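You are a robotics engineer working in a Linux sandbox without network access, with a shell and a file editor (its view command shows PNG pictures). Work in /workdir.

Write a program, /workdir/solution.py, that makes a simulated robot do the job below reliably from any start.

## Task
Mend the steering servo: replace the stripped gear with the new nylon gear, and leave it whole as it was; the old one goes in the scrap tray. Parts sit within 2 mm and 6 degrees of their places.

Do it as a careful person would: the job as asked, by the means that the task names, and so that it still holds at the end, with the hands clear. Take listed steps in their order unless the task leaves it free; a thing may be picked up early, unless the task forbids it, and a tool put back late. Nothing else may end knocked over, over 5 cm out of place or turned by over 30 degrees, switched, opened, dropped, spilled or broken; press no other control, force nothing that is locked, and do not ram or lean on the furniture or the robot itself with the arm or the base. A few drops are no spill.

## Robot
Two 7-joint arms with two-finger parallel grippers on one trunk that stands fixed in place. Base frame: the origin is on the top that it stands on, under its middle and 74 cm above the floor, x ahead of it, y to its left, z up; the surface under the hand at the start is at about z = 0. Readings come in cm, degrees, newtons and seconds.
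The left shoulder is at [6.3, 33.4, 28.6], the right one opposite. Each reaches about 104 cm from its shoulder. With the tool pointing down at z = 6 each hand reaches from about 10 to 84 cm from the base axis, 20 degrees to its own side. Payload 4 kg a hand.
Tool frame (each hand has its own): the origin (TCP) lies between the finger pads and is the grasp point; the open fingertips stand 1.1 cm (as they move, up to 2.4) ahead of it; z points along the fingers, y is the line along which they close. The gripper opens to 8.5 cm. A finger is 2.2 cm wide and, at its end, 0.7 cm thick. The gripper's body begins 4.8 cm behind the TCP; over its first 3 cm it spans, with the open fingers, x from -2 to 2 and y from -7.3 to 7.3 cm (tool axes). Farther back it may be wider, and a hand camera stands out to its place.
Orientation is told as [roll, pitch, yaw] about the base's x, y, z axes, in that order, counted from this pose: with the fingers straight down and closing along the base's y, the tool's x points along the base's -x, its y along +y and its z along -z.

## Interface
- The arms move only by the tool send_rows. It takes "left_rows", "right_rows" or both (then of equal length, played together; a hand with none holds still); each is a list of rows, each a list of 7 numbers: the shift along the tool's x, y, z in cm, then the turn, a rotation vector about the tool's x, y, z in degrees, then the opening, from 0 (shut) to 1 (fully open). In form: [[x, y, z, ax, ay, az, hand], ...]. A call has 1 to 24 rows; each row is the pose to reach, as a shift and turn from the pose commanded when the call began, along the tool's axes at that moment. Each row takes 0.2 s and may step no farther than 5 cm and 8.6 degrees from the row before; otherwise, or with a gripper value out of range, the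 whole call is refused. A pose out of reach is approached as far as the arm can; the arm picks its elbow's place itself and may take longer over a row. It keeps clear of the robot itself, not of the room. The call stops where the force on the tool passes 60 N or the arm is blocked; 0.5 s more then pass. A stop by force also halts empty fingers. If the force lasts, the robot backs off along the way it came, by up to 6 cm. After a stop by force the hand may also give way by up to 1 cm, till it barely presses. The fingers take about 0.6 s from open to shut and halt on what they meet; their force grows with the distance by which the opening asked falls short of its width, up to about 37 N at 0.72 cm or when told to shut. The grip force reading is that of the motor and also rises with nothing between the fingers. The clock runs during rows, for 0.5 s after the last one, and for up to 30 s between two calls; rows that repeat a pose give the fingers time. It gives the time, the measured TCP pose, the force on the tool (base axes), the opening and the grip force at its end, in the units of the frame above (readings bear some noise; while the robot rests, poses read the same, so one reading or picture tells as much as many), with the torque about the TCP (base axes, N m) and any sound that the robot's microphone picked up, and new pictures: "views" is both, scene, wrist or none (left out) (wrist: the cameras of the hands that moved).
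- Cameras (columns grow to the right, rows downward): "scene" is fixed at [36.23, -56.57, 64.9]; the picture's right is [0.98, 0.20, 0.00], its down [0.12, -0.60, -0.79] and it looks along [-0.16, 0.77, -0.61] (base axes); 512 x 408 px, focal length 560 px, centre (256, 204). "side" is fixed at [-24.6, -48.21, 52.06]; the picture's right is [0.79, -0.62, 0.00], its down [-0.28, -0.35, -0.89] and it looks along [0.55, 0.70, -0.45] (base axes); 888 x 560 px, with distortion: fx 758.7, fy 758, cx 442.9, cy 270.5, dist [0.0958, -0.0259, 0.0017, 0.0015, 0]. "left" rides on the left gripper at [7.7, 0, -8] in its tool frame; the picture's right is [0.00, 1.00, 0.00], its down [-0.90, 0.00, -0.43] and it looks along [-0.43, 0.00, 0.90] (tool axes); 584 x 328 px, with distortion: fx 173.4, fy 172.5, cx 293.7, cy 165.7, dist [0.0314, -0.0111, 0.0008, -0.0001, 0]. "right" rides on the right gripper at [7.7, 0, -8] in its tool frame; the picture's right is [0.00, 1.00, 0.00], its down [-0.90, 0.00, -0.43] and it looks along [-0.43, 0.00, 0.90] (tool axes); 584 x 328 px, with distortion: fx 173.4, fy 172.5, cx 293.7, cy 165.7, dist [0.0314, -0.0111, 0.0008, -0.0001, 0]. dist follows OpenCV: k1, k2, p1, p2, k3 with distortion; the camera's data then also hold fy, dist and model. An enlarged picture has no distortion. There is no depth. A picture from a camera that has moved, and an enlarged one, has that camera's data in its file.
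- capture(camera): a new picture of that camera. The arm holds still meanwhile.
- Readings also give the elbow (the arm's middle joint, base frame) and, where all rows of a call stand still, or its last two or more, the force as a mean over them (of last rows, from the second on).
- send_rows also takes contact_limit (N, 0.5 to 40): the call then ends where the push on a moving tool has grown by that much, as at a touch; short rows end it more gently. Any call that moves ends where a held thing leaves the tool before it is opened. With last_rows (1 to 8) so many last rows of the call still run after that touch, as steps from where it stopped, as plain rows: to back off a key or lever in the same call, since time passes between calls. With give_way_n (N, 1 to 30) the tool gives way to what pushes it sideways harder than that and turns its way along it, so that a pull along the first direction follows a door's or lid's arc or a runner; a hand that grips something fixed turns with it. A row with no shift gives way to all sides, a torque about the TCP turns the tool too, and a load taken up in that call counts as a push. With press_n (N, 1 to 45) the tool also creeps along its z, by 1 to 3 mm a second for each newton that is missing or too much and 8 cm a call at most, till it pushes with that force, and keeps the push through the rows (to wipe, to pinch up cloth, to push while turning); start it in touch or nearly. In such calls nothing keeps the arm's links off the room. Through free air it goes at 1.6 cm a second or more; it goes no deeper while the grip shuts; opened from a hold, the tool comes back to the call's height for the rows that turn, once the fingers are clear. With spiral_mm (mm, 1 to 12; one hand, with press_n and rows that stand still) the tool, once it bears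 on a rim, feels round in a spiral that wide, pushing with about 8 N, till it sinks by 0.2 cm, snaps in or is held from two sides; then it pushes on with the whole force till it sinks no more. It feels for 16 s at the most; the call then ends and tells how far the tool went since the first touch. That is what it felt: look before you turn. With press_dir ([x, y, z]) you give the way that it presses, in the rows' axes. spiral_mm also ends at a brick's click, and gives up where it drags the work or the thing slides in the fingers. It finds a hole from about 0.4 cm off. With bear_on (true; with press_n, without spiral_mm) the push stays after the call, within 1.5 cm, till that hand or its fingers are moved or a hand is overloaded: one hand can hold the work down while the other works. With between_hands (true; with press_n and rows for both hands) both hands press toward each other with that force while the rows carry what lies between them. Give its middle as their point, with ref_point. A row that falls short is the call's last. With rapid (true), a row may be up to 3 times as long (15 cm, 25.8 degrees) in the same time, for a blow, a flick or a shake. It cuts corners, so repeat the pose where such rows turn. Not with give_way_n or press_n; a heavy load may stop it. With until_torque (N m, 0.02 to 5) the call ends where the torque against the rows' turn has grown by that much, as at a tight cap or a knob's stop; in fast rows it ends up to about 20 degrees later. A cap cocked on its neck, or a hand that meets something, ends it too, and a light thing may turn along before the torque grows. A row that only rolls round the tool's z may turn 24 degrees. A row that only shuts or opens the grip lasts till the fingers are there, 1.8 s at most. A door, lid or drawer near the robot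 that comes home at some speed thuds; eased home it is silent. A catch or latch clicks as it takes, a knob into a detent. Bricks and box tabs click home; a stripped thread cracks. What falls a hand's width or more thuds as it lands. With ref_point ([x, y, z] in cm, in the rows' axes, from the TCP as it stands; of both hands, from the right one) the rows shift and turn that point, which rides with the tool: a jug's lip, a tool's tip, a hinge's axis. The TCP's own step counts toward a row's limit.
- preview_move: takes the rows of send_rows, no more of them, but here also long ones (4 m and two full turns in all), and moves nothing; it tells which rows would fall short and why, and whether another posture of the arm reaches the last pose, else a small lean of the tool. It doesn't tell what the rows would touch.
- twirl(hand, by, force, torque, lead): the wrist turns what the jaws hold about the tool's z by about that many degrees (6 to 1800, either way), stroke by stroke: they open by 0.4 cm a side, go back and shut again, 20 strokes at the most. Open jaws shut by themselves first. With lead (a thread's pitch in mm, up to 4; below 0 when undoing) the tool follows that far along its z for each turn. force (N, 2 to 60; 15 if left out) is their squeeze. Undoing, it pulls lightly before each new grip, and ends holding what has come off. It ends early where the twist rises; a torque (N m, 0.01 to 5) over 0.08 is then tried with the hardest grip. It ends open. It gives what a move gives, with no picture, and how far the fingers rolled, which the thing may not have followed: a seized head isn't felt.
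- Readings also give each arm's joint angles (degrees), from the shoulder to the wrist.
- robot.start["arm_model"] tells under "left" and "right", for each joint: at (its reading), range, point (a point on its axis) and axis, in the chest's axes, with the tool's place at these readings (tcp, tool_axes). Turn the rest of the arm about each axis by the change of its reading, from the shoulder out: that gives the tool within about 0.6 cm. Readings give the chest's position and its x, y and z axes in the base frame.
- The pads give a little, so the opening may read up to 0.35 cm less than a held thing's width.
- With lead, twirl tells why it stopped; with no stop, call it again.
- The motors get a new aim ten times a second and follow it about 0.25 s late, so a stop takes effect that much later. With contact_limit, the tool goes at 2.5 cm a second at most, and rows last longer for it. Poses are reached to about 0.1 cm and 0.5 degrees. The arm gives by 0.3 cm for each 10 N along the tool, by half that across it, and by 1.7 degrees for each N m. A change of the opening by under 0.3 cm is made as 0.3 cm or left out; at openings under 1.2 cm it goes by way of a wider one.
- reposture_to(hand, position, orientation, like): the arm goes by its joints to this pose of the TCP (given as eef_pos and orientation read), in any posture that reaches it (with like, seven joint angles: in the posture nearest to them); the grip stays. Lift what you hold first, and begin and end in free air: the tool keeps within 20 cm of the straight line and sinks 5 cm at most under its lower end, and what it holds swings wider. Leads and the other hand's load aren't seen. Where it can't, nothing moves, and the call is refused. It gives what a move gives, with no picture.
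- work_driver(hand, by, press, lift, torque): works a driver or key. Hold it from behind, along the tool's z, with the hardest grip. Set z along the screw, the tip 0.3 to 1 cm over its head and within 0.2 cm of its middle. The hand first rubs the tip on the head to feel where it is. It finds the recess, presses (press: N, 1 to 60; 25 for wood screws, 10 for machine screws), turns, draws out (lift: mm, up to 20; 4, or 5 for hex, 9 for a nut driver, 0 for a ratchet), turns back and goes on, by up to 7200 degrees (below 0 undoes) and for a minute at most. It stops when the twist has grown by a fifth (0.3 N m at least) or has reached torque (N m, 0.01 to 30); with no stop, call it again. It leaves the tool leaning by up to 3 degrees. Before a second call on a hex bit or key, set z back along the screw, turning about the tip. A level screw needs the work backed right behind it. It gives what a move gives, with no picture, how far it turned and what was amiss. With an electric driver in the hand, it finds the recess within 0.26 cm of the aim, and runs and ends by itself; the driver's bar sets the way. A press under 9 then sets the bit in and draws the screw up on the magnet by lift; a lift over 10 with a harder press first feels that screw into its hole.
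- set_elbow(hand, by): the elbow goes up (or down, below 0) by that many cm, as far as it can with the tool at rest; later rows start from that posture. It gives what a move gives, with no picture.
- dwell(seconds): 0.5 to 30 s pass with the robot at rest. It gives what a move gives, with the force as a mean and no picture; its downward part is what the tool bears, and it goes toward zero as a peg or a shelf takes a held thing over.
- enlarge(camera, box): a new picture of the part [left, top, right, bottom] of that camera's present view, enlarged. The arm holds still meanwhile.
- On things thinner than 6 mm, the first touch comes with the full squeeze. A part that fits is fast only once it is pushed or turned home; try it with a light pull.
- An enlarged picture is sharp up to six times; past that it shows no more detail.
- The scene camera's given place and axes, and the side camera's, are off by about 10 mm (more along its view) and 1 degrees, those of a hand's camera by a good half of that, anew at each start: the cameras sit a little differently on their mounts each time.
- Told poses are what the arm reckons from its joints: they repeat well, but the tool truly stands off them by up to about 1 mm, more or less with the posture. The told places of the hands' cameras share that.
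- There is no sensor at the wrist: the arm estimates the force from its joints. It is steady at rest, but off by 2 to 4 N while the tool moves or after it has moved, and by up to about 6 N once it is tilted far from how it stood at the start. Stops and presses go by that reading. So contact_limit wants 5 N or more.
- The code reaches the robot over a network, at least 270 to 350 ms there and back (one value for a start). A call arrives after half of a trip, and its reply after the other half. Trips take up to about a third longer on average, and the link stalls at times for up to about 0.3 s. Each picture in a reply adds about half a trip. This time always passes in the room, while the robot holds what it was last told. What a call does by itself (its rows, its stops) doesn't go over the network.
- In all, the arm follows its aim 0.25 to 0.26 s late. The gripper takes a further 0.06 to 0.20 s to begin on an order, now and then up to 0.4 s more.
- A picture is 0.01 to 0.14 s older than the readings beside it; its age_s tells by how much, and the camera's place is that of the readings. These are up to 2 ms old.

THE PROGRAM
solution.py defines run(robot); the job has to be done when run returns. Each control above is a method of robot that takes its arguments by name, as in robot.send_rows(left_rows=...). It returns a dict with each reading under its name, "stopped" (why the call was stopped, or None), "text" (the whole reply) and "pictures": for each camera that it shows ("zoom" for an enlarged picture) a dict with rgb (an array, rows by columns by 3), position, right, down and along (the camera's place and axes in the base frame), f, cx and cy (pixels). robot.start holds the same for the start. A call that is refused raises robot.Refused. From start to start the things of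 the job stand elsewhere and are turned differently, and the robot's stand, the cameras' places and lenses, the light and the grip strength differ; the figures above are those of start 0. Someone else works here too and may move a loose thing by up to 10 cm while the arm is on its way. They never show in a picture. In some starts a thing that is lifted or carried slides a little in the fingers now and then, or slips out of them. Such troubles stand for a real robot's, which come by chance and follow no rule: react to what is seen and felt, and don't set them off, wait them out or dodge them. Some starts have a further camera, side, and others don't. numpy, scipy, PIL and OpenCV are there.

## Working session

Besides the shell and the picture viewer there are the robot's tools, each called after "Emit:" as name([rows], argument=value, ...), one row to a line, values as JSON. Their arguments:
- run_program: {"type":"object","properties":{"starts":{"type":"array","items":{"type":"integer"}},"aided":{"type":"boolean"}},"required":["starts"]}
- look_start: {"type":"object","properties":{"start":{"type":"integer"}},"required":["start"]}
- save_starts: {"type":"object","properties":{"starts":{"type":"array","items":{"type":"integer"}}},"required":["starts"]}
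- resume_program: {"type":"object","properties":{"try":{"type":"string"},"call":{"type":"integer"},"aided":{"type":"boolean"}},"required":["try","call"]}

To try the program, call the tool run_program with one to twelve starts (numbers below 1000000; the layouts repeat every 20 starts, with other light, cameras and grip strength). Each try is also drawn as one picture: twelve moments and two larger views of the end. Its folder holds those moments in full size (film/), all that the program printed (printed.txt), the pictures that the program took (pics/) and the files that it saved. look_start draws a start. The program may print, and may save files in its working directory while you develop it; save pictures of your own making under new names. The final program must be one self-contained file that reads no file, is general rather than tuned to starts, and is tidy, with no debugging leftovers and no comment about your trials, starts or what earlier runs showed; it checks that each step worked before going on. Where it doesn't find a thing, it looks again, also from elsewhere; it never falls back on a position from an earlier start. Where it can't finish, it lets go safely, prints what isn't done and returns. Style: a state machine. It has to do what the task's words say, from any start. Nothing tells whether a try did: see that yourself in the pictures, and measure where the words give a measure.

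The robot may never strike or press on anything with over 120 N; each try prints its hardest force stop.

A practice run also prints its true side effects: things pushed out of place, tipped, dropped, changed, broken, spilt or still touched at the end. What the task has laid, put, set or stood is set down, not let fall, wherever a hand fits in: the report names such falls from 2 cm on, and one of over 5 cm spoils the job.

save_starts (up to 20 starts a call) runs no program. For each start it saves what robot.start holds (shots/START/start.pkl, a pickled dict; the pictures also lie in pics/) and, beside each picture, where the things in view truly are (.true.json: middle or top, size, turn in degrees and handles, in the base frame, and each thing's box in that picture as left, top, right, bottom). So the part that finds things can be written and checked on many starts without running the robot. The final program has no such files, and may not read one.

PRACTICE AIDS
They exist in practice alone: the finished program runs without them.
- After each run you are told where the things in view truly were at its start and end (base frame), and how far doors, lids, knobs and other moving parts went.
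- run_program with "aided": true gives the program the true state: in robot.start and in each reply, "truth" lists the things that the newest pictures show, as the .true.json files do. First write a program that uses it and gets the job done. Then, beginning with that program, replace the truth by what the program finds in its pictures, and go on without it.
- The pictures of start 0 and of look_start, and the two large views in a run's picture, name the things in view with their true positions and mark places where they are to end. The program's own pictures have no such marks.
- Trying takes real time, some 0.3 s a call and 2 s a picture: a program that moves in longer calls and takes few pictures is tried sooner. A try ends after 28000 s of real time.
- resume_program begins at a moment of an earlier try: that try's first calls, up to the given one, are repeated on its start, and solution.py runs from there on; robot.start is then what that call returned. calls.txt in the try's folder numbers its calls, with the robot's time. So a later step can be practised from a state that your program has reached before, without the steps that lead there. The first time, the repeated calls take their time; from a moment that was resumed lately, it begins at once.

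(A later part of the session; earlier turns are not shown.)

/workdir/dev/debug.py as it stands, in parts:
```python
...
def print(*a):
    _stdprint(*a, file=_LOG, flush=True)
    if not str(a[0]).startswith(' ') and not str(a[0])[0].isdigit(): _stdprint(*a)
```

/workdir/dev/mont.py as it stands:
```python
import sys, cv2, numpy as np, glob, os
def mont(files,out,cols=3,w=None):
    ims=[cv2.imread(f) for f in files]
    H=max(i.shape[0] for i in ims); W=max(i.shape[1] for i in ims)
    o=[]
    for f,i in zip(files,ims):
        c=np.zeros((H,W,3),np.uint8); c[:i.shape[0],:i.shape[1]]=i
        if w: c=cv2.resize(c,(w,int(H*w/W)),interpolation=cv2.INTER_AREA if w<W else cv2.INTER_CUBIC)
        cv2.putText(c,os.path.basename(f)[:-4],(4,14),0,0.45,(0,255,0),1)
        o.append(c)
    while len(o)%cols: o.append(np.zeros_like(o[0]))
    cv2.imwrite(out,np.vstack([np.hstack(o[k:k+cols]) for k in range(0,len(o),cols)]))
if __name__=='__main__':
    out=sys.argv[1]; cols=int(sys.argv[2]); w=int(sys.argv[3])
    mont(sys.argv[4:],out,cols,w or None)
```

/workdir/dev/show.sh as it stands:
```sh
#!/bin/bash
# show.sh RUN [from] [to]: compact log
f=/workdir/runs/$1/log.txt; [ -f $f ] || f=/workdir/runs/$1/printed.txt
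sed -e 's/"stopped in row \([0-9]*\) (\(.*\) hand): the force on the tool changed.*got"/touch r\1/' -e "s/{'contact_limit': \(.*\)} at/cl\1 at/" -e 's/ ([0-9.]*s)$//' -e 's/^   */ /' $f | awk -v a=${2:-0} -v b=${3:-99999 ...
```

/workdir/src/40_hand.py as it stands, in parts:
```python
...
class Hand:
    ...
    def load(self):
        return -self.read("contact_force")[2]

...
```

Emit:
run_program(starts=[119,120,121,122,123,124,125,126,127,128,130,131], aided=true)

```text
start 119: the program ran to its end; ended at 464 s after 326 calls; force stops 0; side effects: none; picture: runs/024_start119/film.png
truly, at the start (base frame, cm): steering servo middle [31.3, 14.5, 4.2], turned -138.0 degrees; nylon gear middle [19.0, 8.3, 1.9], turned -60.0 degrees; gear cover middle [31.5, 14.6, 6.5], turned -138.0 degrees; blue servo horn middle [30.1, 13.3, 8.5], turned -138.0 degrees; scrap tray top [27.7, -2.6, 1.5], turned -96.0 degrees; leaflet middle [51.6, -8.5, 13.3], turned -139.0 degrees; scrap tray middle [27.7, -2.6, 2.4], turned -96.0 degrees; repair board middle [30.1, 7.4, 1.4], turned -134.0 degrees; teal club t-shirt middle [69.5, 43.9, 4.3], its own corners (two of the hem, then the upper outer ends) [[77.9, 53.2, 0.9], [69.2, 41.3, 0.2], [69.0, 58.2, 0.3], [79.7, 45.3, 0.1]], the middle of its top edge [58.3, 36.7, 1.1], 13% lying open
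truly, at the end (base frame, cm): steering servo middle [31.4, 14.5, 4.2], turned -138.0 degrees; nylon gear middle [31.3, 14.5, 6.3], turned -53.0 degrees; output gear middle [30.1, 13.4, 7.1], turned -138.0 degrees; gear cover middle [31.5, 14.6, 6.5], turned -138.0 degrees; blue servo horn middle [35.8, 8.3, 1.8], turned -166.0 degrees; stripped gear middle [27.8, -2.6, 2.3], turned -178.0 degrees; scrap tray top [27.7, -2.5, 1.5], turned -96.0 degrees
GRASP: something slipped out of the right hand
DROP ('servo horn', 'servo')
CARRY: the servo horn left the fingers
PLAN: there is no way to move the servo horn
Not done: the servo horn is not in the servo

start 120: the program ran to its end; ended at 375 s after 245 calls; force stops 0; side effects: none; picture: runs/024_start120/film.png
truly, at the start (base frame, cm): steering servo middle [27.2, 9.8, 4.2], turned -100.0 degrees; nylon gear middle [23.6, -11.6, 1.9], turned -4.0 degrees; gear cover middle [27.3, 10.0, 6.5], turned -100.0 degrees; blue servo horn middle [26.9, 8.1, 8.5], turned -100.0 degrees; scrap tray top [14.4, -2.9, 1.1], turned -15.0 degrees; leaflet middle [50.9, 12.0, 13.3], turned -94.0 degrees; repair board middle [25.9, 6.4, 1.4], turned -86.0 degrees; scrap tray middle [14.3, -2.9, 2.0], turned -15.0 degrees; teal club t-shirt middle [28.1, 60.2, 4.3], its own corners (two of the hem, then the upper outer ends) [[27.4, 72.7, 0.9], [29.7, 58.2, 0.2], [17.6, 69.9, 0.3], [34.4, 68.4, 0.1]], the middle of its top edge [25.3, 47.2, 1.1], 13% lying open
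truly, at the end (base frame, cm): steering servo middle [27.3, 9.7, 4.2], turned -100.0 degrees; brass gear middle [27.6, 11.4, 6.0], turned -99.0 degrees; nylon gear middle [27.3, 9.7, 6.3], turned 21.0 degrees; output gear middle [27.0, 8.0, 7.1], turned -100.0 degrees; gear cover middle [21.1, 23.4, 2.4], turned 149.0 degrees; blue servo horn middle [18.6, 16.8, 1.8], turned -80.0 degrees; stripped gear middle [12.8, -3.8, 1.7], turned -94.0 degrees; scrap tray top [13.4, -3.8, 1.0], turned -2.0 degrees; teal club t-shirt middle [28.1, 60.2, 4.3], its own corners (two of the hem, then the upper outer ends) [[27.4, 72.7, 0.9], [29.7, 58.2, 0.2], [17.6, 69.9, 0.3], [34.4, 68.4, 0.1]], the middle of its top edge [25.3, 47.2, 1.1], 13% lying open
DROP ('gear cover', None)
CARRY: the gear cover left the fingers
PLAN: there is no way to move the gear cover
Not done: the gear cover is not in the servo; the servo horn is not in the servo

start 121: the program ran to its end; ended at 416 s after 292 calls; force stops 0; side effects: none; picture: runs/024_start121/film.png
truly, at the start (base frame, cm): steering servo middle [35.2, 24.0, 4.2], turned -164.0 degrees; nylon gear middle [20.5, 1.9, 1.9], turned 172.0 degrees; gear cover middle [35.4, 24.0, 6.5], turned -164.0 degrees; blue servo horn middle [33.6, 23.5, 8.5], turned -164.0 degrees; scrap tray top [7.1, 8.2, 1.5], turned -55.0 degrees; leaflet middle [44.6, 1.8, 13.3], turned -137.0 degrees; repair board middle [26.2, 16.6, 1.4], turned -132.0 degrees; teal club t-shirt middle [62.4, 51.0, 4.3], its own corners (two of the hem, then the upper outer ends) [[70.8, 60.3, 0.9], [62.2, 48.4, 0.2], [61.9, 65.3, 0.3], [72.7, 52.3, 0.1]], the middle of its top edge [51.2, 43.8, 1.1], 13% lying open; scrap tray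 middle [7.1, 8.2, 2.4], turned -55.0 degrees
truly, at the end (base frame, cm): steering servo middle [35.1, 23.8, 4.2], turned -164.0 degrees; brass gear middle [36.8, 24.3, 6.0], turned -164.0 degrees; nylon gear middle [35.1, 23.8, 6.3], turned 166.0 degrees; output gear middle [33.5, 23.4, 7.1], turned -163.0 degrees; gear cover middle [32.8, 14.7, 2.4], turned -176.0 degrees; blue servo horn middle [23.4, 21.9, 1.8], turned -164.0 degrees; stripped gear middle [7.2, 8.1, 2.3], turned -143.0 degrees; scrap tray top [7.1, 8.2, 1.5], turned -55.0 degrees
DROP ('gear cover', None)
CARRY: the gear cover left the fingers
SWAP: the right hand did not get where it was sent
SWAP: the right hand did not get where it was sent
SWAP: the right hand did not get where it was sent
SWAP: the right hand did not get where it was sent
SWAP: the right hand did not get where it was sent
SWAP: the right hand did not get where it was sent
SWAP: the right hand did not get where it was sent
SWAP: the right hand did not get where it was sent
SWAP: the right hand did not get where it was sent
SWAP: the right hand did not get where it was sent
SWAP: the right hand did not get where it was sent
SWAP: the right hand did not get where it was sent
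SWAP: the right hand did not get where it was sent
SWAP: the right hand did not get where it was sent
SWAP: the right hand did not get where it was sent
SWAP: the right hand did not get where it was sent
SWAP: the right hand did not get where it was sent
SWAP: the right hand did not get where it was sent
SWAP: the right hand did not get where it was sent
SWAP: the right hand did not get where it was sent
SWAP: the right hand did not get where it was sent
SWAP: the right hand did not get where it was sent
SWAP: the right hand did not get where it was sent
PLAN: there is no way to move the gear cover
Not done: the gear cover is not in the servo; the servo horn is not in the servo

start 122: the program ran to its end; ended at 726 s after 505 calls; force stops 0; side effects: none; picture: runs/024_start122/film.png
truly, at the start (base frame, cm): steering servo middle [39.9, 14.8, 4.2], turned -132.0 degrees; nylon gear middle [30.4, 4.8, 1.9], turned 139.0 degrees; gear cover middle [40.0, 14.9, 6.5], turned -132.0 degrees; blue servo horn middle [38.7, 13.5, 8.5], turned -132.0 degrees; scrap tray top [23.0, -3.4, 1.5], turned -162.0 degrees; leaflet middle [49.5, -11.4, 13.3], turned -137.0 degrees; teal club t-shirt middle [69.5, 43.9, 4.3], its own corners (two of the hem, then the upper outer ends) [[77.9, 53.2, 0.9], [69.2, 41.3, 0.2], [69.0, 58.2, 0.3], [79.7, 45.3, 0.1]], the middle of its top edge [58.3, 36.7, 1.1], 13% lying open; repair board middle [36.0, 10.3, 1.4], turned -129.0 degrees; scrap tray middle [23.0, -3.4, 2.4], turned -162.0 degrees
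truly, at the end (base frame, cm): steering servo middle [39.7, 14.7, 4.2], turned -133.0 degrees; brass gear middle [40.8, 15.9, 6.0], turned -133.0 degrees; nylon gear middle [39.7, 14.7, 6.3], turned 138.0 degrees; output gear middle [20.7, 11.7, 1.0], turned -100.0 degrees; gear cover middle [48.8, 20.4, 2.4], turned -132.0 degrees; blue servo horn middle [37.5, 2.4, 1.8], turned -72.0 degrees; stripped gear middle [23.0, -3.5, 2.3], turned -73.0 degrees; scrap tray top [23.0, -3.4, 1.5], turned -162.0 degrees; scrap tray middle [23.0, -3.4, 2.4], turned -162.0 degrees; repair board middle [36.0, 10.3, 1.4], turned -129.0 degrees; leaflet middle [49.5, -11.4, 13.3], turned -137.0 degrees
DROP ('output gear', 'peg')
CARRY: the output gear left the fingers
GRASP: the fingers met something on their way to the output gear
GRASP: the fingers met something on their way to the output gear
GRASP: the fingers met something on their way to the output gear
GRASP: the fingers met something on their way to the output gear
GRASP: the fingers met something on their way to the output gear
GRASP: the fingers met something on their way to the output gear
GRASP: the fingers met something on their way to the output gear
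GRASP: the fingers met something on their way to the output gear
GRASP: the fingers met something on their way to the output gear
GRASP: the fingers met something on their way to the output gear
GRASP: the fingers met something on their way to the output gear
GRASP: the fingers met something on their way to the output gear
GRASP: the fingers met something on their way to the output gear
GRASP: the fingers met something on their way to the output gear
GRASP: the fingers met something on their way to the output gear
GRASP: the fingers met something on their way to the output gear
GRASP: the fingers met something on their way to the output gear
GRASP: the fingers met something on their way to the output gear
GRASP: the fingers met something on their way to the output gear
GRASP: the fingers met something on their way to the output gear
GRASP: the fingers met something on their way to the output gear
GRASP: the fingers met something on their way to the output gear
GRASP: the fingers met something on their way to the output gear
GRASP: the fingers met something on their way to the output gear
GRASP: the fingers met something on their way to the output gear
CHOOSE: too many attempts
Not done: the output gear is not in the servo; the gear cover is not in the servo; the servo horn is not in the servo

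start 123: the program ran to its end; ended at 286 s after 194 calls; force stops 0; side effects: sv worn was dropped, not set down; picture: runs/024_start123/film.png
truly, at the start (base frame, cm): steering servo middle [27.1, -4.2, 4.2], turned -137.0 degrees; nylon gear middle [20.5, 4.1, 1.9], turned 103.0 degrees; gear cover middle [27.3, -4.1, 6.5], turned -137.0 degrees; blue servo horn middle [25.9, -5.4, 8.5], turned -137.0 degrees; scrap tray top [35.3, 6.8, 1.5], turned -150.0 degrees; leaflet middle [45.3, -14.7, 13.3], turned -139.0 degrees; scrap tray middle [35.3, 6.8, 2.4], turned -150.0 degrees; repair board middle [26.7, 0.1, 1.4], turned -132.0 degrees; teal club t-shirt middle [62.4, 36.8, 4.3], its own corners (two of the hem, then the upper outer ends) [[70.8, 46.1, 0.9], [62.2, 34.3, 0.2], [61.9, 51.2, 0.3], [72.7, 38.2, 0.1]], the middle of its top edge [51.2, 29.7, 1.1], 13% lying open
truly, at the end (base frame, cm): steering servo middle [27.1, -4.3, 4.2], turned -137.0 degrees; brass gear middle [28.3, -3.2, 6.0], turned -137.0 degrees; nylon gear middle [20.5, 4.1, 1.9], turned 103.0 degrees; output gear middle [16.8, -5.7, 3.3], turned -121.0 degrees; gear cover middle [26.4, 5.5, 2.4], turned -117.0 degrees; blue servo horn middle [32.5, 16.8, 1.8], turned -137.0 degrees; stripped gear middle [35.3, 0.1, 1.9], turned 117.0 degrees; scrap tray top [35.3, 6.8, 1.5], turned -150.0 degrees; leaflet middle [45.3, -14.7, 13.3], turned -139.0 degrees
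DROP ('stripped gear', 'scrap tray')
CARRY: the stripped gear left the fingers
PLAN: there is no way to move the stripped gear
Not done: the stripped gear is not in the scrap tray; the nylon gear is not in the servo; the output gear is not in the servo; the gear cover is not in the servo; the servo horn is not in the servo

start 124: the program ran to its end; ended at 333 s after 214 calls; force stops 0; side effects: none; picture: runs/024_start124/film.png
truly, at the start (base frame, cm): steering servo middle [21.1, 9.0, 4.2], turned -152.0 degrees; nylon gear middle [11.9, -18.3, 1.9], turned 42.0 degrees; gear cover middle [21.3, 9.1, 6.5], turned -152.0 degrees; blue servo horn middle [19.6, 8.2, 8.5], turned -152.0 degrees; scrap tray top [24.1, -15.0, 1.5], turned -92.0 degrees; leaflet middle [47.7, 6.7, 13.3], turned -87.0 degrees; scrap tray middle [24.1, -15.0, 2.4], turned -92.0 degrees; repair board middle [20.2, 1.2, 1.4], turned -92.0 degrees
truly, at the end (base frame, cm): steering servo middle [21.1, 9.0, 4.2], turned -152.0 degrees; brass gear middle [22.6, 9.8, 6.0], turned -152.0 degrees; nylon gear middle [21.5, 1.5, 1.9], turned -165.0 degrees; gear cover middle [23.0, -2.6, 2.4], turned -152.0 degrees; blue servo horn middle [16.4, 17.6, 1.8], turned -151.0 degrees; stripped gear middle [24.0, -15.0, 2.3], turned 169.0 degrees; scrap tray top [24.1, -14.9, 1.5], turned -92.0 degrees; teal club t-shirt middle [23.1, 55.2, 4.3], its own corners (two of the hem, then the upper outer ends) [[22.5, 67.7, 0.9], [24.7, 53.2, 0.2], [12.6, 64.9, 0.3], [29.4, 63.4, 0.1]], the middle of its top edge [20.3, 42.2, 1.1], 13% lying open
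DROP ('nylon gear', 'servo')
CARRY: the nylon gear left the fingers
PLAN: there is no way to move the nylon gear
Not done: the nylon gear is not in the servo; the output gear is not in the servo; the gear cover is not in the servo; the servo horn is not in the servo

start 125: the program ran to its end; ended at 324 s after 220 calls; force stops 0; side effects: none; picture: runs/024_start125/film.png
truly, at the start (base frame, cm): steering servo middle [32.1, 7.8, 4.2], turned -143.0 degrees; nylon gear middle [24.7, 12.2, 1.9], turned -45.0 degrees; gear cover middle [32.3, 8.0, 6.5], turned -143.0 degrees; blue servo horn middle [30.8, 6.8, 8.5], turned -143.0 degrees; scrap tray top [22.9, -4.1, 1.5], turned -66.0 degrees; leaflet middle [45.9, -8.2, 13.3], turned -133.0 degrees; teal club t-shirt middle [62.4, 43.9, 4.3], its own corners (two of the hem, then the upper outer ends) [[70.8, 53.2, 0.9], [62.2, 41.3, 0.2], [61.9, 58.2, 0.3], [72.7, 45.3, 0.1]], the middle of its top edge [51.2, 36.7, 1.1], 13% lying open; scrap tray middle [22.9, -4.1, 2.4], turned -66.0 degrees; repair board middle [29.4, 9.3, 1.4], turned -137.0 degrees
truly, at the end (base frame, cm): steering servo middle [32.0, 7.8, 4.2], turned -143.0 degrees; brass gear middle [33.4, 8.9, 6.0], turned -143.0 degrees; nylon gear middle [19.9, 16.9, 0.8], turned 117.0 degrees; output gear middle [18.9, 4.4, 3.3], turned -126.0 degrees; gear cover middle [43.4, 18.1, 2.4], turned -142.0 degrees; blue servo horn middle [29.9, 18.6, 1.8], turned -143.0 degrees; stripped gear middle [22.9, -4.1, 2.3], turned -163.0 degrees; scrap tray top [22.9, -4.1, 1.5], turned -66.0 degrees; leaflet middle [45.9, -8.2, 13.3], turned -133.0 degrees; scrap tray middle [22.9, -4.1, 2.4], turned -66.0 degrees
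DROP ('nylon gear', 'servo')
CARRY: the nylon gear left the fingers
PLAN: there is no way to move the nylon gear
Not done: the nylon gear is not in the servo; the output gear is not in the servo; the gear cover is not in the servo; the servo horn is not in the servo

start 126: the program ran to its end; ended at 410 s after 281 calls; force stops 0; side effects: none; picture: runs/024_start126/film.png
truly, at the start (base frame, cm): steering servo middle [35.4, 12.7, 4.2], turned 176.0 degrees; nylon gear middle [23.7, 8.1, 1.9], turned -51.0 degrees; gear cover middle [35.6, 12.7, 6.5], turned 176.0 degrees; blue servo horn middle [33.7, 12.8, 8.5], turned 176.0 degrees; scrap tray top [14.4, -2.4, 1.5], turned 70.0 degrees; leaflet middle [50.0, -7.8, 13.3], turned -129.0 degrees; teal club t-shirt middle [69.5, 43.9, 4.3], its own corners (two of the hem, then the upper outer ends) [[77.9, 53.2, 0.9], [69.2, 41.3, 0.2], [69.0, 58.2, 0.3], [79.7, 45.3, 0.1]], the middle of its top edge [58.3, 36.7, 1.1], 13% lying open; repair board middle [31.7, 10.0, 1.4], turned -129.0 degrees
truly, at the end (base frame, cm): steering servo middle [35.4, 12.8, 4.2], turned 176.0 degrees; nylon gear middle [35.4, 12.8, 6.3], turned -94.0 degrees; gear cover middle [35.6, 12.8, 6.5], turned 176.0 degrees; blue servo horn middle [33.7, 12.9, 8.5], turned 178.0 degrees; stripped gear middle [14.3, -2.3, 2.3], turned 156.0 degrees; scrap tray top [14.4, -2.4, 1.5], turned 70.0 degrees; repair board middle [31.7, 10.1, 1.4], turned -129.0 degrees; leaflet middle [50.0, -7.8, 13.3], turned -129.0 degrees; scrap tray middle [14.4, -2.4, 2.4], turned 70.0 degrees
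DROP ('servo horn', None)
CARRY: the servo horn left the fingers
The servo is mended.

start 127: the program ran to its end; ended at 278 s after 197 calls; force stops 0; side effects: none; picture: runs/024_start127/film.png
truly, at the start (base frame, cm): steering servo middle [32.2, 18.0, 4.2], turned -91.0 degrees; nylon gear middle [26.2, -12.3, 1.9], turned 162.0 degrees; gear cover middle [32.2, 18.2, 6.5], turned -91.0 degrees; blue servo horn middle [32.2, 16.3, 8.5], turned -91.0 degrees; scrap tray top [22.3, 4.3, 1.5], turned 66.0 degrees; leaflet middle [54.0, 6.2, 13.3], turned -86.0 degrees; teal club t-shirt middle [33.1, 55.2, 4.3], its own corners (two of the hem, then the upper outer ends) [[32.5, 67.7, 0.9], [34.7, 53.2, 0.2], [22.6, 64.9, 0.3], [39.4, 63.4, 0.1]], the middle of its top edge [30.3, 42.2, 1.1], 13% lying open; repair board middle [30.2, 6.7, 1.4], turned -88.0 degrees; scrap tray middle [22.3, 4.3, 2.4], turned 66.0 degrees
truly, at the end (base frame, cm): steering servo middle [32.1, 18.0, 4.2], turned -91.0 degrees; brass gear middle [32.1, 19.7, 6.0], turned -91.0 degrees; nylon gear middle [26.2, -12.3, 1.9], turned 162.0 degrees; output gear middle [31.5, 4.5, 2.1], turned 143.0 degrees; gear cover middle [33.6, 2.0, 2.4], turned -111.0 degrees; blue servo horn middle [22.8, 25.6, 1.8], turned -71.0 degrees; stripped gear middle [32.1, 18.0, 6.3], turned -91.0 degrees; scrap tray top [22.3, 4.3, 1.5], turned 66.0 degrees
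CARRY: something slipped out of the right hand
PLAN: there is no way to move the output gear
Not done: the stripped gear is not in the scrap tray; the nylon gear is not in the servo; the output gear is not in the servo; the gear cover is not in the servo; the servo horn is not in the servo

start 128: the program ran to its end; ended at 431 s after 298 calls; force stops 0; side effects: none; picture: runs/024_start128/film.png
truly, at the start (base frame, cm): steering servo middle [33.5, 20.2, 4.2], turned -138.0 degrees; nylon gear middle [19.6, 5.9, 0.9], turned -162.0 degrees; gear cover middle [33.6, 20.3, 6.5], turned -138.0 degrees; blue servo horn middle [32.2, 19.1, 8.5], turned -138.0 degrees; scrap tray top [33.0, 6.5, 1.5], turned -172.0 degrees; scrap tray middle [33.0, 6.5, 2.4], turned -172.0 degrees; repair board middle [31.4, 11.6, 1.4], turned -102.0 degrees; leaflet middle [58.4, 16.7, 13.3], turned -92.0 degrees; teal club t-shirt middle [33.2, 65.2, 4.3], its own corners (two of the hem, then the upper outer ends) [[32.5, 77.7, 0.9], [34.8, 63.2, 0.2], [22.6, 74.9, 0.3], [39.4, 73.4, 0.1]], the middle of its top edge [30.3, 52.2, 1.1], 13% lying open
truly, at the end (base frame, cm): steering servo middle [33.5, 20.1, 4.2], turned -138.0 degrees; brass gear middle [34.7, 21.3, 6.0], turned -138.0 degrees; nylon gear middle [33.5, 20.1, 6.3], turned 72.0 degrees; output gear middle [13.4, 6.4, 1.0], turned -75.0 degrees; gear cover middle [31.3, -4.3, 2.4], turned -158.0 degrees; blue servo horn middle [28.5, 29.1, 1.8], turned -138.0 degrees; stripped gear middle [33.2, 6.5, 2.3], turned -79.0 degrees; scrap tray top [33.5, 6.5, 1.5], turned -173.0 degrees
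truly, parts that move: green card mailer right front ear turns from 90 (shut) to 0 (open) degrees: -0 at the start, -0 to -0 on the way, -0 at the end; green card mailer front wall turns from 90 (shut) to 0 (open) degrees: 0 at the start, 0 to 0 on the way, 0 at the end; green card mailer left front ear turns from 90 (shut) to 0 (open) degrees: -0 at the start, -0 to -0 on the way, -0 at the end
DROP ('output gear', 'servo')
CARRY: the output gear left the fingers
PLAN: there is no way to move the output gear
Not done: the output gear is not in the servo; the gear cover is not in the servo; the servo horn is not in the servo

start 130: the program ran to its end; ended at 433 s after 281 calls; force stops 0; side effects: none; picture: runs/024_start130/film.png
truly, at the start (base frame, cm): steering servo middle [40.3, 17.1, 4.2], turned -137.0 degrees; nylon gear middle [16.8, -2.7, 1.9], turned -78.0 degrees; gear cover middle [40.5, 17.2, 6.5], turned -137.0 degrees; blue servo horn middle [39.1, 15.9, 8.5], turned -137.0 degrees; scrap tray top [35.8, -0.1, 1.5], turned -34.0 degrees; leaflet middle [49.4, -10.7, 13.3], turned -134.0 degrees; scrap tray middle [35.8, -0.1, 2.4], turned -34.0 degrees; teal club t-shirt middle [69.5, 43.9, 4.3], its own corners (two of the hem, then the upper outer ends) [[77.9, 53.2, 0.9], [69.2, 41.3, 0.2], [69.0, 58.2, 0.3], [79.7, 45.3, 0.1]], the middle of its top edge [58.3, 36.7, 1.1], 13% lying open; repair board middle [34.8, 7.8, 1.4], turned -134.0 degrees
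truly, at the end (base frame, cm): steering servo middle [40.3, 17.1, 4.2], turned -138.0 degrees; nylon gear middle [40.3, 17.1, 6.3], turned -107.0 degrees; gear cover middle [40.5, 17.2, 6.5], turned -138.0 degrees; blue servo horn middle [39.1, 16.0, 8.5], turned -138.0 degrees; stripped gear middle [35.9, 0.0, 2.3], turned -137.0 degrees; scrap tray top [35.8, 0.0, 1.5], turned -34.0 degrees; repair board middle [34.8, 7.9, 1.4], turned -134.0 degrees; scrap tray middle [35.8, 0.0, 2.4], turned -34.0 degrees; leaflet middle [49.4, -10.7, 13.3], turned -134.0 degrees
DROP ('output gear', 'peg')
CARRY: the output gear left the fingers
The servo is mended.

start 131: the program ran to its end; ended at 397 s after 298 calls; force stops 0; side effects: none; picture: runs/024_start131/film.png
truly, at the start (base frame, cm): steering servo middle [35.3, 10.5, 4.2], turned -126.0 degrees; nylon gear middle [44.6, 8.3, 1.9], turned -176.0 degrees; gear cover middle [35.4, 10.7, 6.5], turned -126.0 degrees; blue servo horn middle [34.3, 9.1, 8.5], turned -126.0 degrees; scrap tray top [27.2, -5.1, 1.5], turned 39.0 degrees; leaflet middle [49.6, -11.3, 13.3], turned -136.0 degrees; scrap tray middle [27.2, -5.1, 2.4], turned 39.0 degrees; repair board middle [33.9, 9.1, 1.4], turned -128.0 degrees; teal club t-shirt middle [69.5, 43.9, 4.3], its own corners (two of the hem, then the upper outer ends) [[77.9, 53.2, 0.9], [69.2, 41.3, 0.2], [69.0, 58.2, 0.3], [79.7, 45.3, 0.1]], the middle of its top edge [58.3, 36.7, 1.1], 13% lying open
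truly, at the end (base frame, cm): steering servo middle [35.2, 10.5, 4.2], turned -126.0 degrees; brass gear middle [36.2, 11.9, 6.0], turned -127.0 degrees; nylon gear middle [35.2, 10.5, 6.3], turned 117.0 degrees; output gear middle [34.2, 9.2, 7.1], turned -126.0 degrees; gear cover middle [40.5, 24.7, 2.4], turned -130.0 degrees; blue servo horn middle [47.2, 15.9, 1.8], turned -86.0 degrees; stripped gear middle [27.3, -5.1, 2.3], turned -46.0 degrees; scrap tray top [27.2, -5.0, 1.5], turned 39.0 degrees; repair board middle [33.8, 9.1, 1.4], turned -128.0 degrees; leaflet middle [49.6, -11.3, 13.3], turned -136.0 degrees; scrap tray middle [27.2, -5.0, 2.4], turned 39.0 degrees
ALIGN: the nylon gear slid in the fingers
DROP ('gear cover', 'servo')
CARRY: the gear cover left the fingers
SWAP: the right hand did not get where it was sent
SWAP: the right hand did not get where it was sent
SWAP: the right hand did not get where it was sent
SWAP: the right hand did not get where it was sent
SWAP: the right hand did not get where it was sent
SWAP: the right hand did not get where it was sent
SWAP: the right hand did not get where it was sent
SWAP: the right hand did not get where it was sent
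SWAP: the right hand did not get where it was sent
SWAP: the right hand did not get where it was sent
SWAP: the right hand did not get where it was sent
SWAP: the right hand did not get where it was sent
SWAP: the right hand did not get where it was sent
SWAP: the right hand did not get where it was sent
SWAP: the right hand did not get where it was sent
SWAP: the right hand did not get where it was sent
SWAP: the right hand did not get where it was sent
SWAP: the right hand did not get where it was sent
SWAP: the right hand did not get where it was sent
SWAP: the right hand did not get where it was sent
SWAP: the right hand did not get where it was sent
SWAP: the right hand did not get where it was sent
SWAP: the right hand did not get where it was sent
SWAP: the right hand did not get where it was sent
CHOOSE: too many attempts
Not done: the gear cover is not in the servo; the servo horn is not in the servo
```

```bash
cd /workdir; for r in runs/024_*; do echo "== $r"; awk '/left the fingers|slipped out/{p=1;n=0} p{print; if(++n>7)p=0}' $r/log.txt | sed -e 's/"stopped in row \([0-9]*\) (\(.*\) hand): the force on the tool changed.*got"/touch r\1/' -e 's/^   */ /' -e 's/steering servo [^;]*;//; s/leaflet [^;]*;//; s/teal club[^;]*;//; s/brass gear [^;]*;//' | cut -c1-330; done
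```

```text
== runs/024_start119
GRASP: something slipped out of the right hand
 317.8 RECOVER right gear cover -> servo
 TRUE   nylon gear [31.3, 14.5, 6.3] -53.0 0; output gear [30.1, 13.3, 7.1] -138.0 0; gear cover [43.7, 16.6, 2.4] -138.0 0; blue servo horn [38.0, 7.4, 1.8] -98.0 0; stripped gear [27.8, -2.6, 2.3] -178.0 0;  
 321.9 SEARCH right gear cover -> servo
 L056 n=240 share 0.90 [43.74 16.63  1.16] yaw -138.7 tilt 1.1 (0.6s)
 325.2 PLAN right gear cover -> servo
 grasp [43.73 16.65  3.9 ] yaw -138.8 tilt 0.0 berth [31.54 14.63  5.18] yaw -137.9 tilt 0.0 goal [31.54 14.63  7.98] yaw -137.9 tilt 0.0 lift 0.0 (0.1s)
 325.2 APPROACH right gear cover -> servo
CARRY: the servo horn left the fingers
 400.1 RECOVER right servo horn -> servo
 TRUE  nylon gear [31.3, 14.5, 6.3] -53.0 0; output gear [30.1, 13.4, 7.1] -138.0 0; gear cover [31.5, 14.6, 6.5] -138.0 0; blue servo horn [35.8, 8.3, 1.8] -166.0 180; stripped gear [27.8, -2.6, 2.3] -178.0 0; 
 400.1 SEARCH right servo horn -> servo
 L066 n=85 share 0.24 [25.98 15.63  6.73] yaw 147.9 tilt 178.3 (0.5s)
 L067 n=17 share 0.76 [35.87  8.32  2.32] yaw 126.9 tilt 178.3 (0.5s)
 412.9 PLAN right servo horn -> servo
 412.9 SWAP right servo horn -> servo
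== runs/024_start120
CARRY: the gear cover left the fingers
 135.2 RECOVER right gear cover -> None
 TRUE   nylon gear [23.6, -11.6, 1.9] -4.0 0; output gear [27.0, 8.0, 7.1] -100.0 0; gear cover [21.1, 23.4, 2.4] 149.0 180; blue servo horn [18.6, 16.8, 1.8] -80.0 0; stripped gear [27.3, 9.7, 6.3] -100.0 0;  
 135.2 SEARCH right gear cover -> None
 L018 n=240 share 0.63 [27.32 10.18  3.63] yaw -146.0 tilt 177.9 (0.7s)
 L019 n=240 share 0.74 [21.23 23.31  3.52] yaw 124.4 tilt 176.4 (0.7s)
 150.1 PLAN right output gear -> peg
 grasp [26.98  7.71  8.57] yaw -100.4 tilt 0.0 berth [23.29 -4.78  1.6 ] yaw -100.4 tilt 0.0 goal [23.22 -5.17  4.67] yaw -100.4 tilt 0.0 lift 0.0 (1.5s)
== runs/024_start121
CARRY: the gear cover left the fingers
 137.4 RECOVER right gear cover -> None
 TRUE   nylon gear [20.5, 1.9, 1.9] 172.0 0; output gear [33.5, 23.3, 7.1] -164.0 0; gear cover [32.8, 14.7, 2.4] -176.0 180; blue servo horn [23.4, 21.9, 1.8] -164.0 0; 
 137.4 SEARCH right gear cover -> None
 L018 n=240 share 0.30 [29.07 13.18  2.82] yaw 2.6 tilt 88.4 (0.8s)
 L019 n=240 share 0.83 [32.75 14.6   3.64] yaw 134.9 tilt 176.2 (0.8s)
 151.4 PLAN right output gear -> peg
 grasp [33.22 23.35  8.57] yaw -164.1 tilt 0.0 berth [16.37 10.62  1.6 ] yaw -144.1 tilt 0.0 goal [16.04 10.39  4.67] yaw -144.1 tilt 0.0 lift 0.0 (1.1s)
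== runs/024_start122
CARRY: the output gear left the fingers
 173.2 RECOVER right output gear -> peg
 TRUE   nylon gear [30.4, 4.9, 1.9] 139.0 0; output gear [20.7, 11.7, 1.0] -100.0 115; gear cover [48.8, 20.4, 2.4] -132.0 0; blue servo horn [37.5, 2.4, 1.8] -72.0 0; stripped gear [39.7, 14.7, 6.3] -133.0 0; 
 173.2 SEARCH right output gear -> peg
 L023 n=31 share 0.38 [26.14 -0.45  2.76] yaw 122.1 tilt 114.9 (0.7s)
 L024 n=31 share 0.68 [30.43  4.92  0.66] yaw -8.1 tilt 0.8 (0.7s)
 L025 n=31 share 0.17 [ 29.74 -16.45   0.44] yaw 24.2 tilt 57.7 (0.7s)
 L026 n=62 share 0.16 [25.71 11.11  2.72] yaw -123.6 tilt 112.7 (0.9s)
== runs/024_start123
CARRY: the stripped gear left the fingers
 216.7 RECOVER right stripped gear -> scrap tray
 TRUE   nylon gear [20.5, 4.1, 1.9] 103.0 0; output gear [16.8, -5.7, 3.3] -121.0 0; gear cover [26.4, 5.5, 2.4] -117.0 0; blue servo horn [32.5, 16.8, 1.8] -137.0 0; stripped gear [35.3, 0.1, 1.9] 117.0 138;  
 216.7 SEARCH right stripped gear -> scrap tray
 L031 n=64 share 0.40 [35.84  0.1   2.55] yaw -88.5 tilt 137.2 (0.8s)
 L032 n=32 share 0.44 [35.87  0.01  2.33] yaw -104.3 tilt 137.9 (0.7s)
 230.4 PLAN right stripped gear -> scrap tray
 230.4 SWAP right stripped gear -> scrap tray
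== runs/024_start124
CARRY: the nylon gear left the fingers
 260.6 RECOVER right nylon gear -> servo
 TRUE   nylon gear [21.5, 1.5, 1.9] -165.0 140; output gear [16.2, -9.6, 3.3] -156.0 0; gear cover [23.0, -2.6, 2.4] -152.0 0; blue servo horn [16.4, 17.6, 1.8] -151.0 0; stripped gear [24.0, -15.0, 2.3] 169.0 0;  
 260.6 SEARCH right nylon gear -> servo
 L040 n=128 share 0.26 [16.22  6.12  2.6 ] yaw 118.8 tilt 134.1 (0.9s)
 L041 n=32 share 0.76 [21.83  1.37  2.67] yaw -102.9 tilt 140.1 (0.7s)
 275.1 PLAN right nylon gear -> servo
 275.1 SWAP right nylon gear -> servo
== runs/024_start125
CARRY: the nylon gear left the fingers
 258.1 RECOVER right nylon gear -> servo
 TRUE   nylon gear [19.9, 16.9, 0.8] 117.0 180; output gear [18.9, 4.4, 3.3] -126.0 0; gear cover [43.4, 18.1, 2.4] -142.0 0; blue servo horn [29.9, 18.6, 1.8] -143.0 0; stripped gear [22.9, -4.1, 2.3] -163.0 0; 
 258.1 SEARCH right nylon gear -> servo
 L040 n=128 share 0.26 [28.37  5.9   2.36] yaw -56.1 tilt 33.9 (0.8s)
 L041 n=32 share 0.88 [19.92 16.89  1.59] yaw -54.5 tilt 179.2 (0.7s)
 271.1 PLAN right nylon gear -> servo
 271.1 SWAP right nylon gear -> servo
== runs/024_start126
CARRY: the servo horn left the fingers
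 93.2 RECOVER right servo horn -> None
 TRUE  nylon gear [23.7, 8.1, 1.9] -51.0 0; output gear [33.7, 12.8, 7.1] 176.0 0; gear cover [35.6, 12.7, 6.5] 176.0 0; blue servo horn [33.1, 7.4, 1.8] 175.0 0; 
 93.2 SEARCH right servo horn -> None
 L013 n=17 share 0.00 None (0.5s)
 L014 n=17 share 0.84 [33.1   7.46  0.9 ] yaw -5.0 tilt 0.9 (0.5s)
 106.0 PLAN right gear cover -> None
 grasp [35.67 12.67  7.98] yaw 176.1 tilt 0.0 berth [39.09 25.01  1.1 ] yaw 176.1 tilt 0.0 goal [39.09 25.01  3.9 ] yaw 176.1 tilt 0.0 lift 0.0 (0.6s)
== runs/024_start127
CARRY: something slipped out of the right hand
 164.4 RECOVER right output gear -> peg
 TRUE   nylon gear [26.2, -12.3, 1.9] 162.0 0; output gear [31.5, 4.5, 2.1] 143.0 115; gear cover [33.6, 2.0, 2.4] -111.0 0; blue servo horn [22.8, 25.6, 1.8] -71.0 0; stripped gear [32.1, 18.0, 6.3] -91.0 0; 
 164.4 SEARCH right output gear -> peg
 L023 n=31 share 0.19 [27.95 -1.16  1.49] yaw 3.7 tilt 60.4 (0.6s)
 L024 n=31 share 0.68 [ 26.25 -12.1    0.75] yaw -4.3 tilt 0.8 (0.5s)
 L025 n=62 share 0.15 [23.56  0.21 -0.01] yaw 2.3 tilt 1.6 (0.6s)
 L026 n=62 share 0.29 [18.83  4.59  5.31] yaw -93.3 tilt 114.2 (0.7s)
== runs/024_start128
CARRY: the output gear left the fingers
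 298.5 RECOVER right output gear -> servo
 TRUE  nylon gear [33.5, 20.1, 6.3] 72.0 0; output gear [13.4, 6.4, 1.0] -75.0 115; gear cover [31.3, -4.3, 2.4] -158.0 0; blue servo horn [28.5, 29.1, 1.8] -138.0 0;  module parts board [32.2, -13.5, -21.9] -90.0 0;
 298.5 SEARCH right output gear -> servo
 L047 n=31 share 0.23 [30.05  7.56  1.54] yaw -83.6 tilt 60.3 (0.7s)
 L048 n=62 share 0.16 [19.18  4.43  2.75] yaw 76.8 tilt 112.2 (0.7s)
 L049 n=62 share 0.14 [18.92  3.02  2.75] yaw 77.7 tilt 112.9 (0.8s)
 L050 n=62 share 0.18 [21.24 14.15  1.67] yaw 71.2 tilt 108.8 (0.8s)
== runs/024_start130
CARRY: the output gear left the fingers
 172.7 RECOVER right output gear -> peg
 TRUE   nylon gear [16.8, -2.6, 1.9] -78.0 0; output gear [34.8, 12.6, 2.7] -148.0 0; gear cover [26.1, -5.8, 2.4] -137.0 0; blue servo horn [30.5, 10.2, 1.8] -137.0 0; stripped gear [40.3, 17.0, 6.3] -137.0 0; 
 172.7 SEARCH right output gear -> peg
 L023 n=31 share 0.22 [26.39  4.51  1.48] yaw -19.9 tilt 56.0 (0.7s)
 L024 n=31 share 0.85 [34.75 12.6   1.3 ] yaw 5.1 tilt 0.4 (0.7s)
 185.2 PLAN right stripped gear -> scrap tray
 grasp [39.95 16.69  8.11] yaw -137.3 tilt 0.0 berth [35.73 -0.16  1.88] yaw -137.3 tilt 0.0 goal [35.43 -0.43  4.49] yaw -137.3 tilt 0.0 lift 0.0 (1.3s)
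== runs/024_start131
CARRY: the gear cover left the fingers
 331.9 RECOVER right gear cover -> servo
 TRUE   nylon gear [35.2, 10.5, 6.3] 117.0 0; output gear [34.2, 9.2, 7.1] -126.0 0; gear cover [40.1, 21.7, 2.4] -129.0 0; blue servo horn [47.2, 15.9, 1.8] -86.0 0; stripped gear [27.3, -5.1, 2.3] -46.0 0;  
 331.9 SEARCH right gear cover -> servo
 L057 n=480 share 0.63 [34.61 10.06  4.52] yaw 78.0 tilt 179.0 (1.0s)
 L058 n=240 share 0.91 [39.93 21.74  1.17] yaw -128.9 tilt 1.3 (0.5s)
 345.9 PLAN right gear cover -> servo
 grasp [39.92 21.75  3.9 ] yaw -129.0 tilt 0.0 berth [35.23 10.78  5.18] yaw -126.5 tilt 0.0 goal [35.23 10.78  7.98] yaw -126.5 tilt 0.0 lift 0.0 (0.1s)
```

```bash
cd /workdir && dev/show.sh 024_start131 345 362 | head -30; echo; dev/show.sh 024_start122 173 900 | grep -v "TRUE" | awk '/APPROACH right output/{n++} n<2' | tail -22 | cut -c1-200;  dev/show.sh 024_start122 300 900 | grep -A8 "PLAN right output" | head -24; python - <<'E'
import pickle
s=pickle.load(open('/workdir/shots/0/start.pkl','rb'))
print(s['arm_model']['right']['range'])
E
python dev/mont.py /tmp/m.png 3 500 runs/024_start120/L019.jpg runs/024_start121/L019.jpg runs/024_start119/L067.jpg runs/024_start123/L032.jpg runs/024_start124/L041.jpg runs/024_start125/L041.jpg
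```

```text
 345.9 PLAN right gear cover -> servo
 grasp [39.92 21.75  3.9 ] yaw -129.0 tilt 0.0 berth [35.23 10.78  5.18] yaw -126.5 tilt 0.0 goal [35.23 10.78  7.98] yaw -126.5 tilt 0.0 lift 0.0
 345.9 APPROACH right gear cover -> servo
 L059 n=1 share 0.87 [39.92 21.8   1.18] yaw -128.9 tilt 0.7
 L060 n=1 share 0.17 [40.81 21.81  1.21] yaw -122.0 tilt 4.1
 L061 n=480 share 0.86 [40.37 24.83  3.57] yaw 126.8 tilt 179.5
 353.9 PLAN right gear cover -> servo
 353.9 SWAP right gear cover -> servo
 send  at [39.86 21.63 33.52] err [ -0.04  -0.14 -11.48] F [ 0.5  0.1 -1.4] w 4.61 ['right hand out of reach, approached as far as the arm can: row 10 (row 10: joint 4, 6 at its end (1 is at the shoulder); short by 3.0 c
SWAP: the right hand did not get where it was sent
 359.8 RECOVER right gear cover -> servo
 TRUE steering servo [35.2, 10.5, 4.2] -126.0 0; brass gear [36.2, 11.9, 6.0] -127.0 0; nylon gear [35.2, 10.5, 6.3] 117.0 0; output gear [34.2, 9.2, 7.1] -126.0 0; gear cover [40.5, 24.7, 2.4] -130.0 0; blue servo horn 
 359.8 PLAN right gear cover -> servo
 359.8 SWAP right gear cover -> servo
 send  at [39.85 21.62 33.5 ] err [ -0.01  -0.01 -11.5 ] F [ 0.5  0.6 -0.9] w 4.61 ['right hand out of reach, approached as far as the arm can: row 1 (row 1: joint 4, 6 at its end (1 is at the shoulder); short by 2.9 cm 
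SWAP: the right hand did not get where it was sent
 361.3 RECOVER right gear cover -> servo
 TRUE steering servo [35.2, 10.5, 4.2] -126.0 0; brass gear [36.2, 11.9, 6.0] -127.0 0; nylon gear [35.2, 10.5, 6.3] 117.0 0; output gear [34.2, 9.2, 7.1] -126.0 0; gear cover [40.5, 24.7, 2.4] -130.0 0; blue servo horn 
 361.3 PLAN right gear cover -> servo
 361.3 SWAP right gear cover -> servo
 send  at [39.85 21.62 33.5 ] err [  0.    0.  -11.5] F [ 0.6  0.6 -0.8] w 4.61 ['right hand out of reach, approached as far as the arm can: row 1 (row 1: joint 4, 6 at its end (1 is at the shoulder); short by 2.9 cm and
SWAP: the right hand did not get where it was sent

 L045 n=1 share 0.80 [39.66 14.84 11.3 ] yaw 0.9 tilt 0.2
 nylon gear in hand: [-0.35 -0.04 -2.66] yaw 133.9 tilt 0.4 [-0.26 -0.25  0.  ]
 299.9 ALIGN right nylon gear -> servo
 L046 n=1 share 0.77 [39.7  14.73  7.78] yaw 1.5 tilt 0.2
 nylon gear in hand: [-0.35 -0.06 -2.61] yaw 134.0 tilt 0.3 [-0.29 -0.11  0.  ]
 305.0 INSERT right nylon gear -> servo
 send cl6.0 at [39.5  14.44  8.11] err [-0.01  0.01  0.59] F [0.2 1.4 0.8] w 2.28 [touch r5]
 311.8 RELEASE right nylon gear -> servo
 L047 n=1 share 0.72 [39.72 14.72  1.1 ] yaw -132.6 tilt 0.0
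 L048 n=1 share 0.87 [39.73 14.74  5.49] yaw 1.4 tilt 0.1
 nylon gear in servo: [-0.03  0.    4.4 ] yaw 134.0 tilt 0.0 
 316.6 PLAN right output gear -> servo
 grasp [18.74 12.59  1.71] yaw -23.1 tilt 63.3 berth [38.56 13.47  5.5 ] yaw 131.1 tilt 0.0 goal [37.39 12.28  8.63] yaw -134.6 tilt 51.3 lift 0.0
 316.6 APPROACH right output gear -> servo
 L049 n=1 share 0.78 [22.11 11.24  1.67] yaw -118.0 tilt 115.2
 L050 n=1 share 0.82 [22.14 11.21  1.68] yaw -118.0 tilt 115.3
 329.6 GRASP right output gear -> servo
 send cl6.0 at [18.85 12.59  4.06] err [-0.02  0.02  2.21] F [-0.5  1.1  2.5] w 3.44 [touch r4]
GRASP: the fingers met something on their way to the output gear
 333.5 RECOVER right output gear -> servo
 340.0 PLAN right output gear -> servo
 grasp [18.89 12.59  1.86] yaw -23.1 tilt 63.6 berth [38.56 13.47  5.5 ] yaw 131.1 tilt 0.0 goal [37.4  12.27  8.61] yaw -134.0 tilt 51.6 lift 0.0
 316.6 PLAN right output gear -> servo
 grasp [18.74 12.59  1.71] yaw -23.1 tilt 63.3 berth [38.56 13.47  5.5 ] yaw 131.1 tilt 0.0 goal [37.39 12.28  8.63] yaw -134.6 tilt 51.3 lift 0.0
 316.6 APPROACH right output gear -> servo
 L049 n=1 share 0.78 [22.11 11.24  1.67] yaw -118.0 tilt 115.2
 L050 n=1 share 0.82 [22.14 11.21  1.68] yaw -118.0 tilt 115.3
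 329.6 GRASP right output gear -> servo
 send cl6.0 at [18.85 12.59  4.06] err [-0.02  0.02  2.21] F [-0.5  1.1  2.5] w 3.44 [touch r4]
GRASP: the fingers met something on their way to the output gear
 333.5 RECOVER right output gear -> servo
--
 340.0 PLAN right output gear -> servo
 grasp [18.89 12.59  1.86] yaw -23.1 tilt 63.6 berth [38.56 13.47  5.5 ] yaw 131.1 tilt 0.0 goal [37.4  12.27  8.61] yaw -134.0 tilt 51.6 lift 0.0
 340.0 APPROACH right output gear -> servo
 L051 n=1 share 0.78 [22.1  11.23  1.64] yaw -118.1 tilt 115.2
 L052 n=1 share 0.78 [22.12 11.18  1.68] yaw -118.0 tilt 115.2
 345.2 GRASP right output gear -> servo
 send cl6.0 at [18.87 12.57  4.05] err [0.   0.   2.18] F [0.2 1.8 1. ] w 3.44 [touch r4]
GRASP: the fingers met something on their way to the output gear
 349.2 RECOVER right output gear -> servo
--
 355.7 PLAN right output gear -> servo
 grasp [18.87 12.57  1.86] yaw -23.1 tilt 63.6 berth [38.56 13.47  5.5 ] yaw 131.1 tilt 0.0 goal [37.4  12.27  8.61] yaw -134.0 tilt 51.6 lift 0.0
 355.7 APPROACH right output gear -> servo
 L053 n=1 share 0.76 [22.12 11.24  1.65] yaw -118.1 tilt 115.2
[[-175.0, 175.0], [-126.0, 126.0], [-175.0, 175.0], [2.0, 145.0], [-175.0, 175.0], [-117.0, 117.0], [-175.0, 175.0]]
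```

View /tmp/m.png

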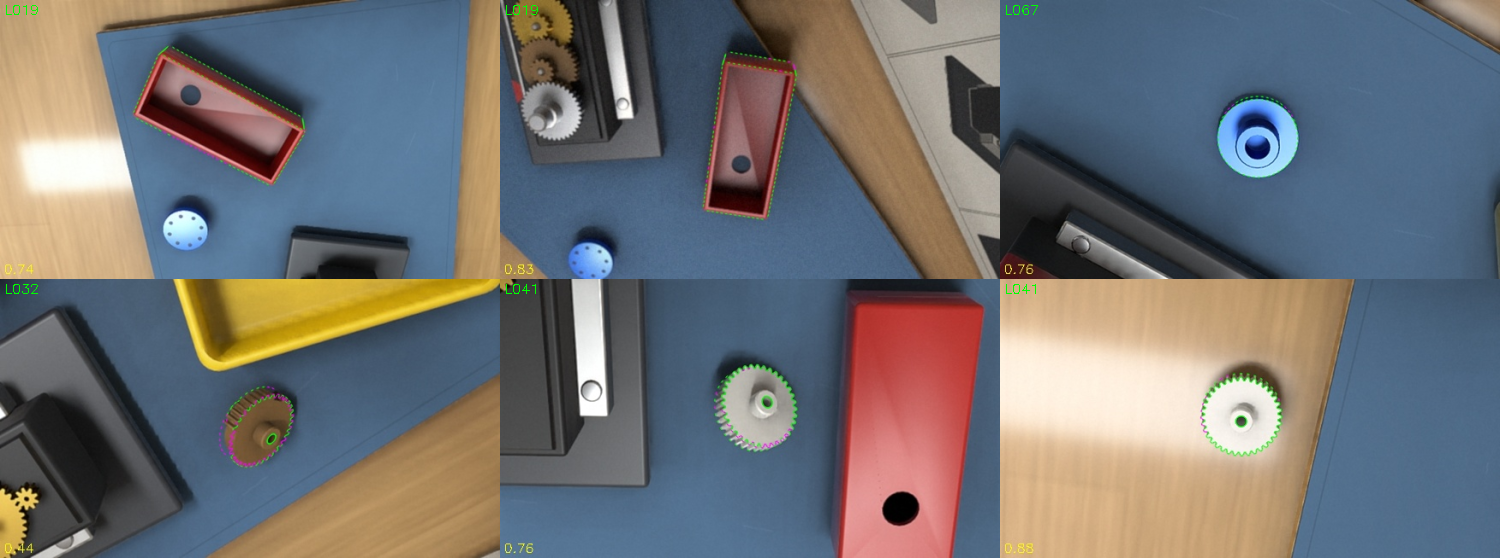

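```bash
cd /workdir && python dev/mont.py /tmp/m2.png 3 500 runs/024_start131/L058.jpg runs/024_start131/L059.jpg runs/024_start131/L060.jpg runs/024_start131/L061.jpg; ls runs/024_start122/film | head -20
```

```text
00_0s.png
01_48s.png
02_91s.png
03_130s.png
04_196s.png
05_310s.png
06_430s.png
07_509s.png
08_575s.png
09_621s.png
10_685s.png
11_726s.png
```

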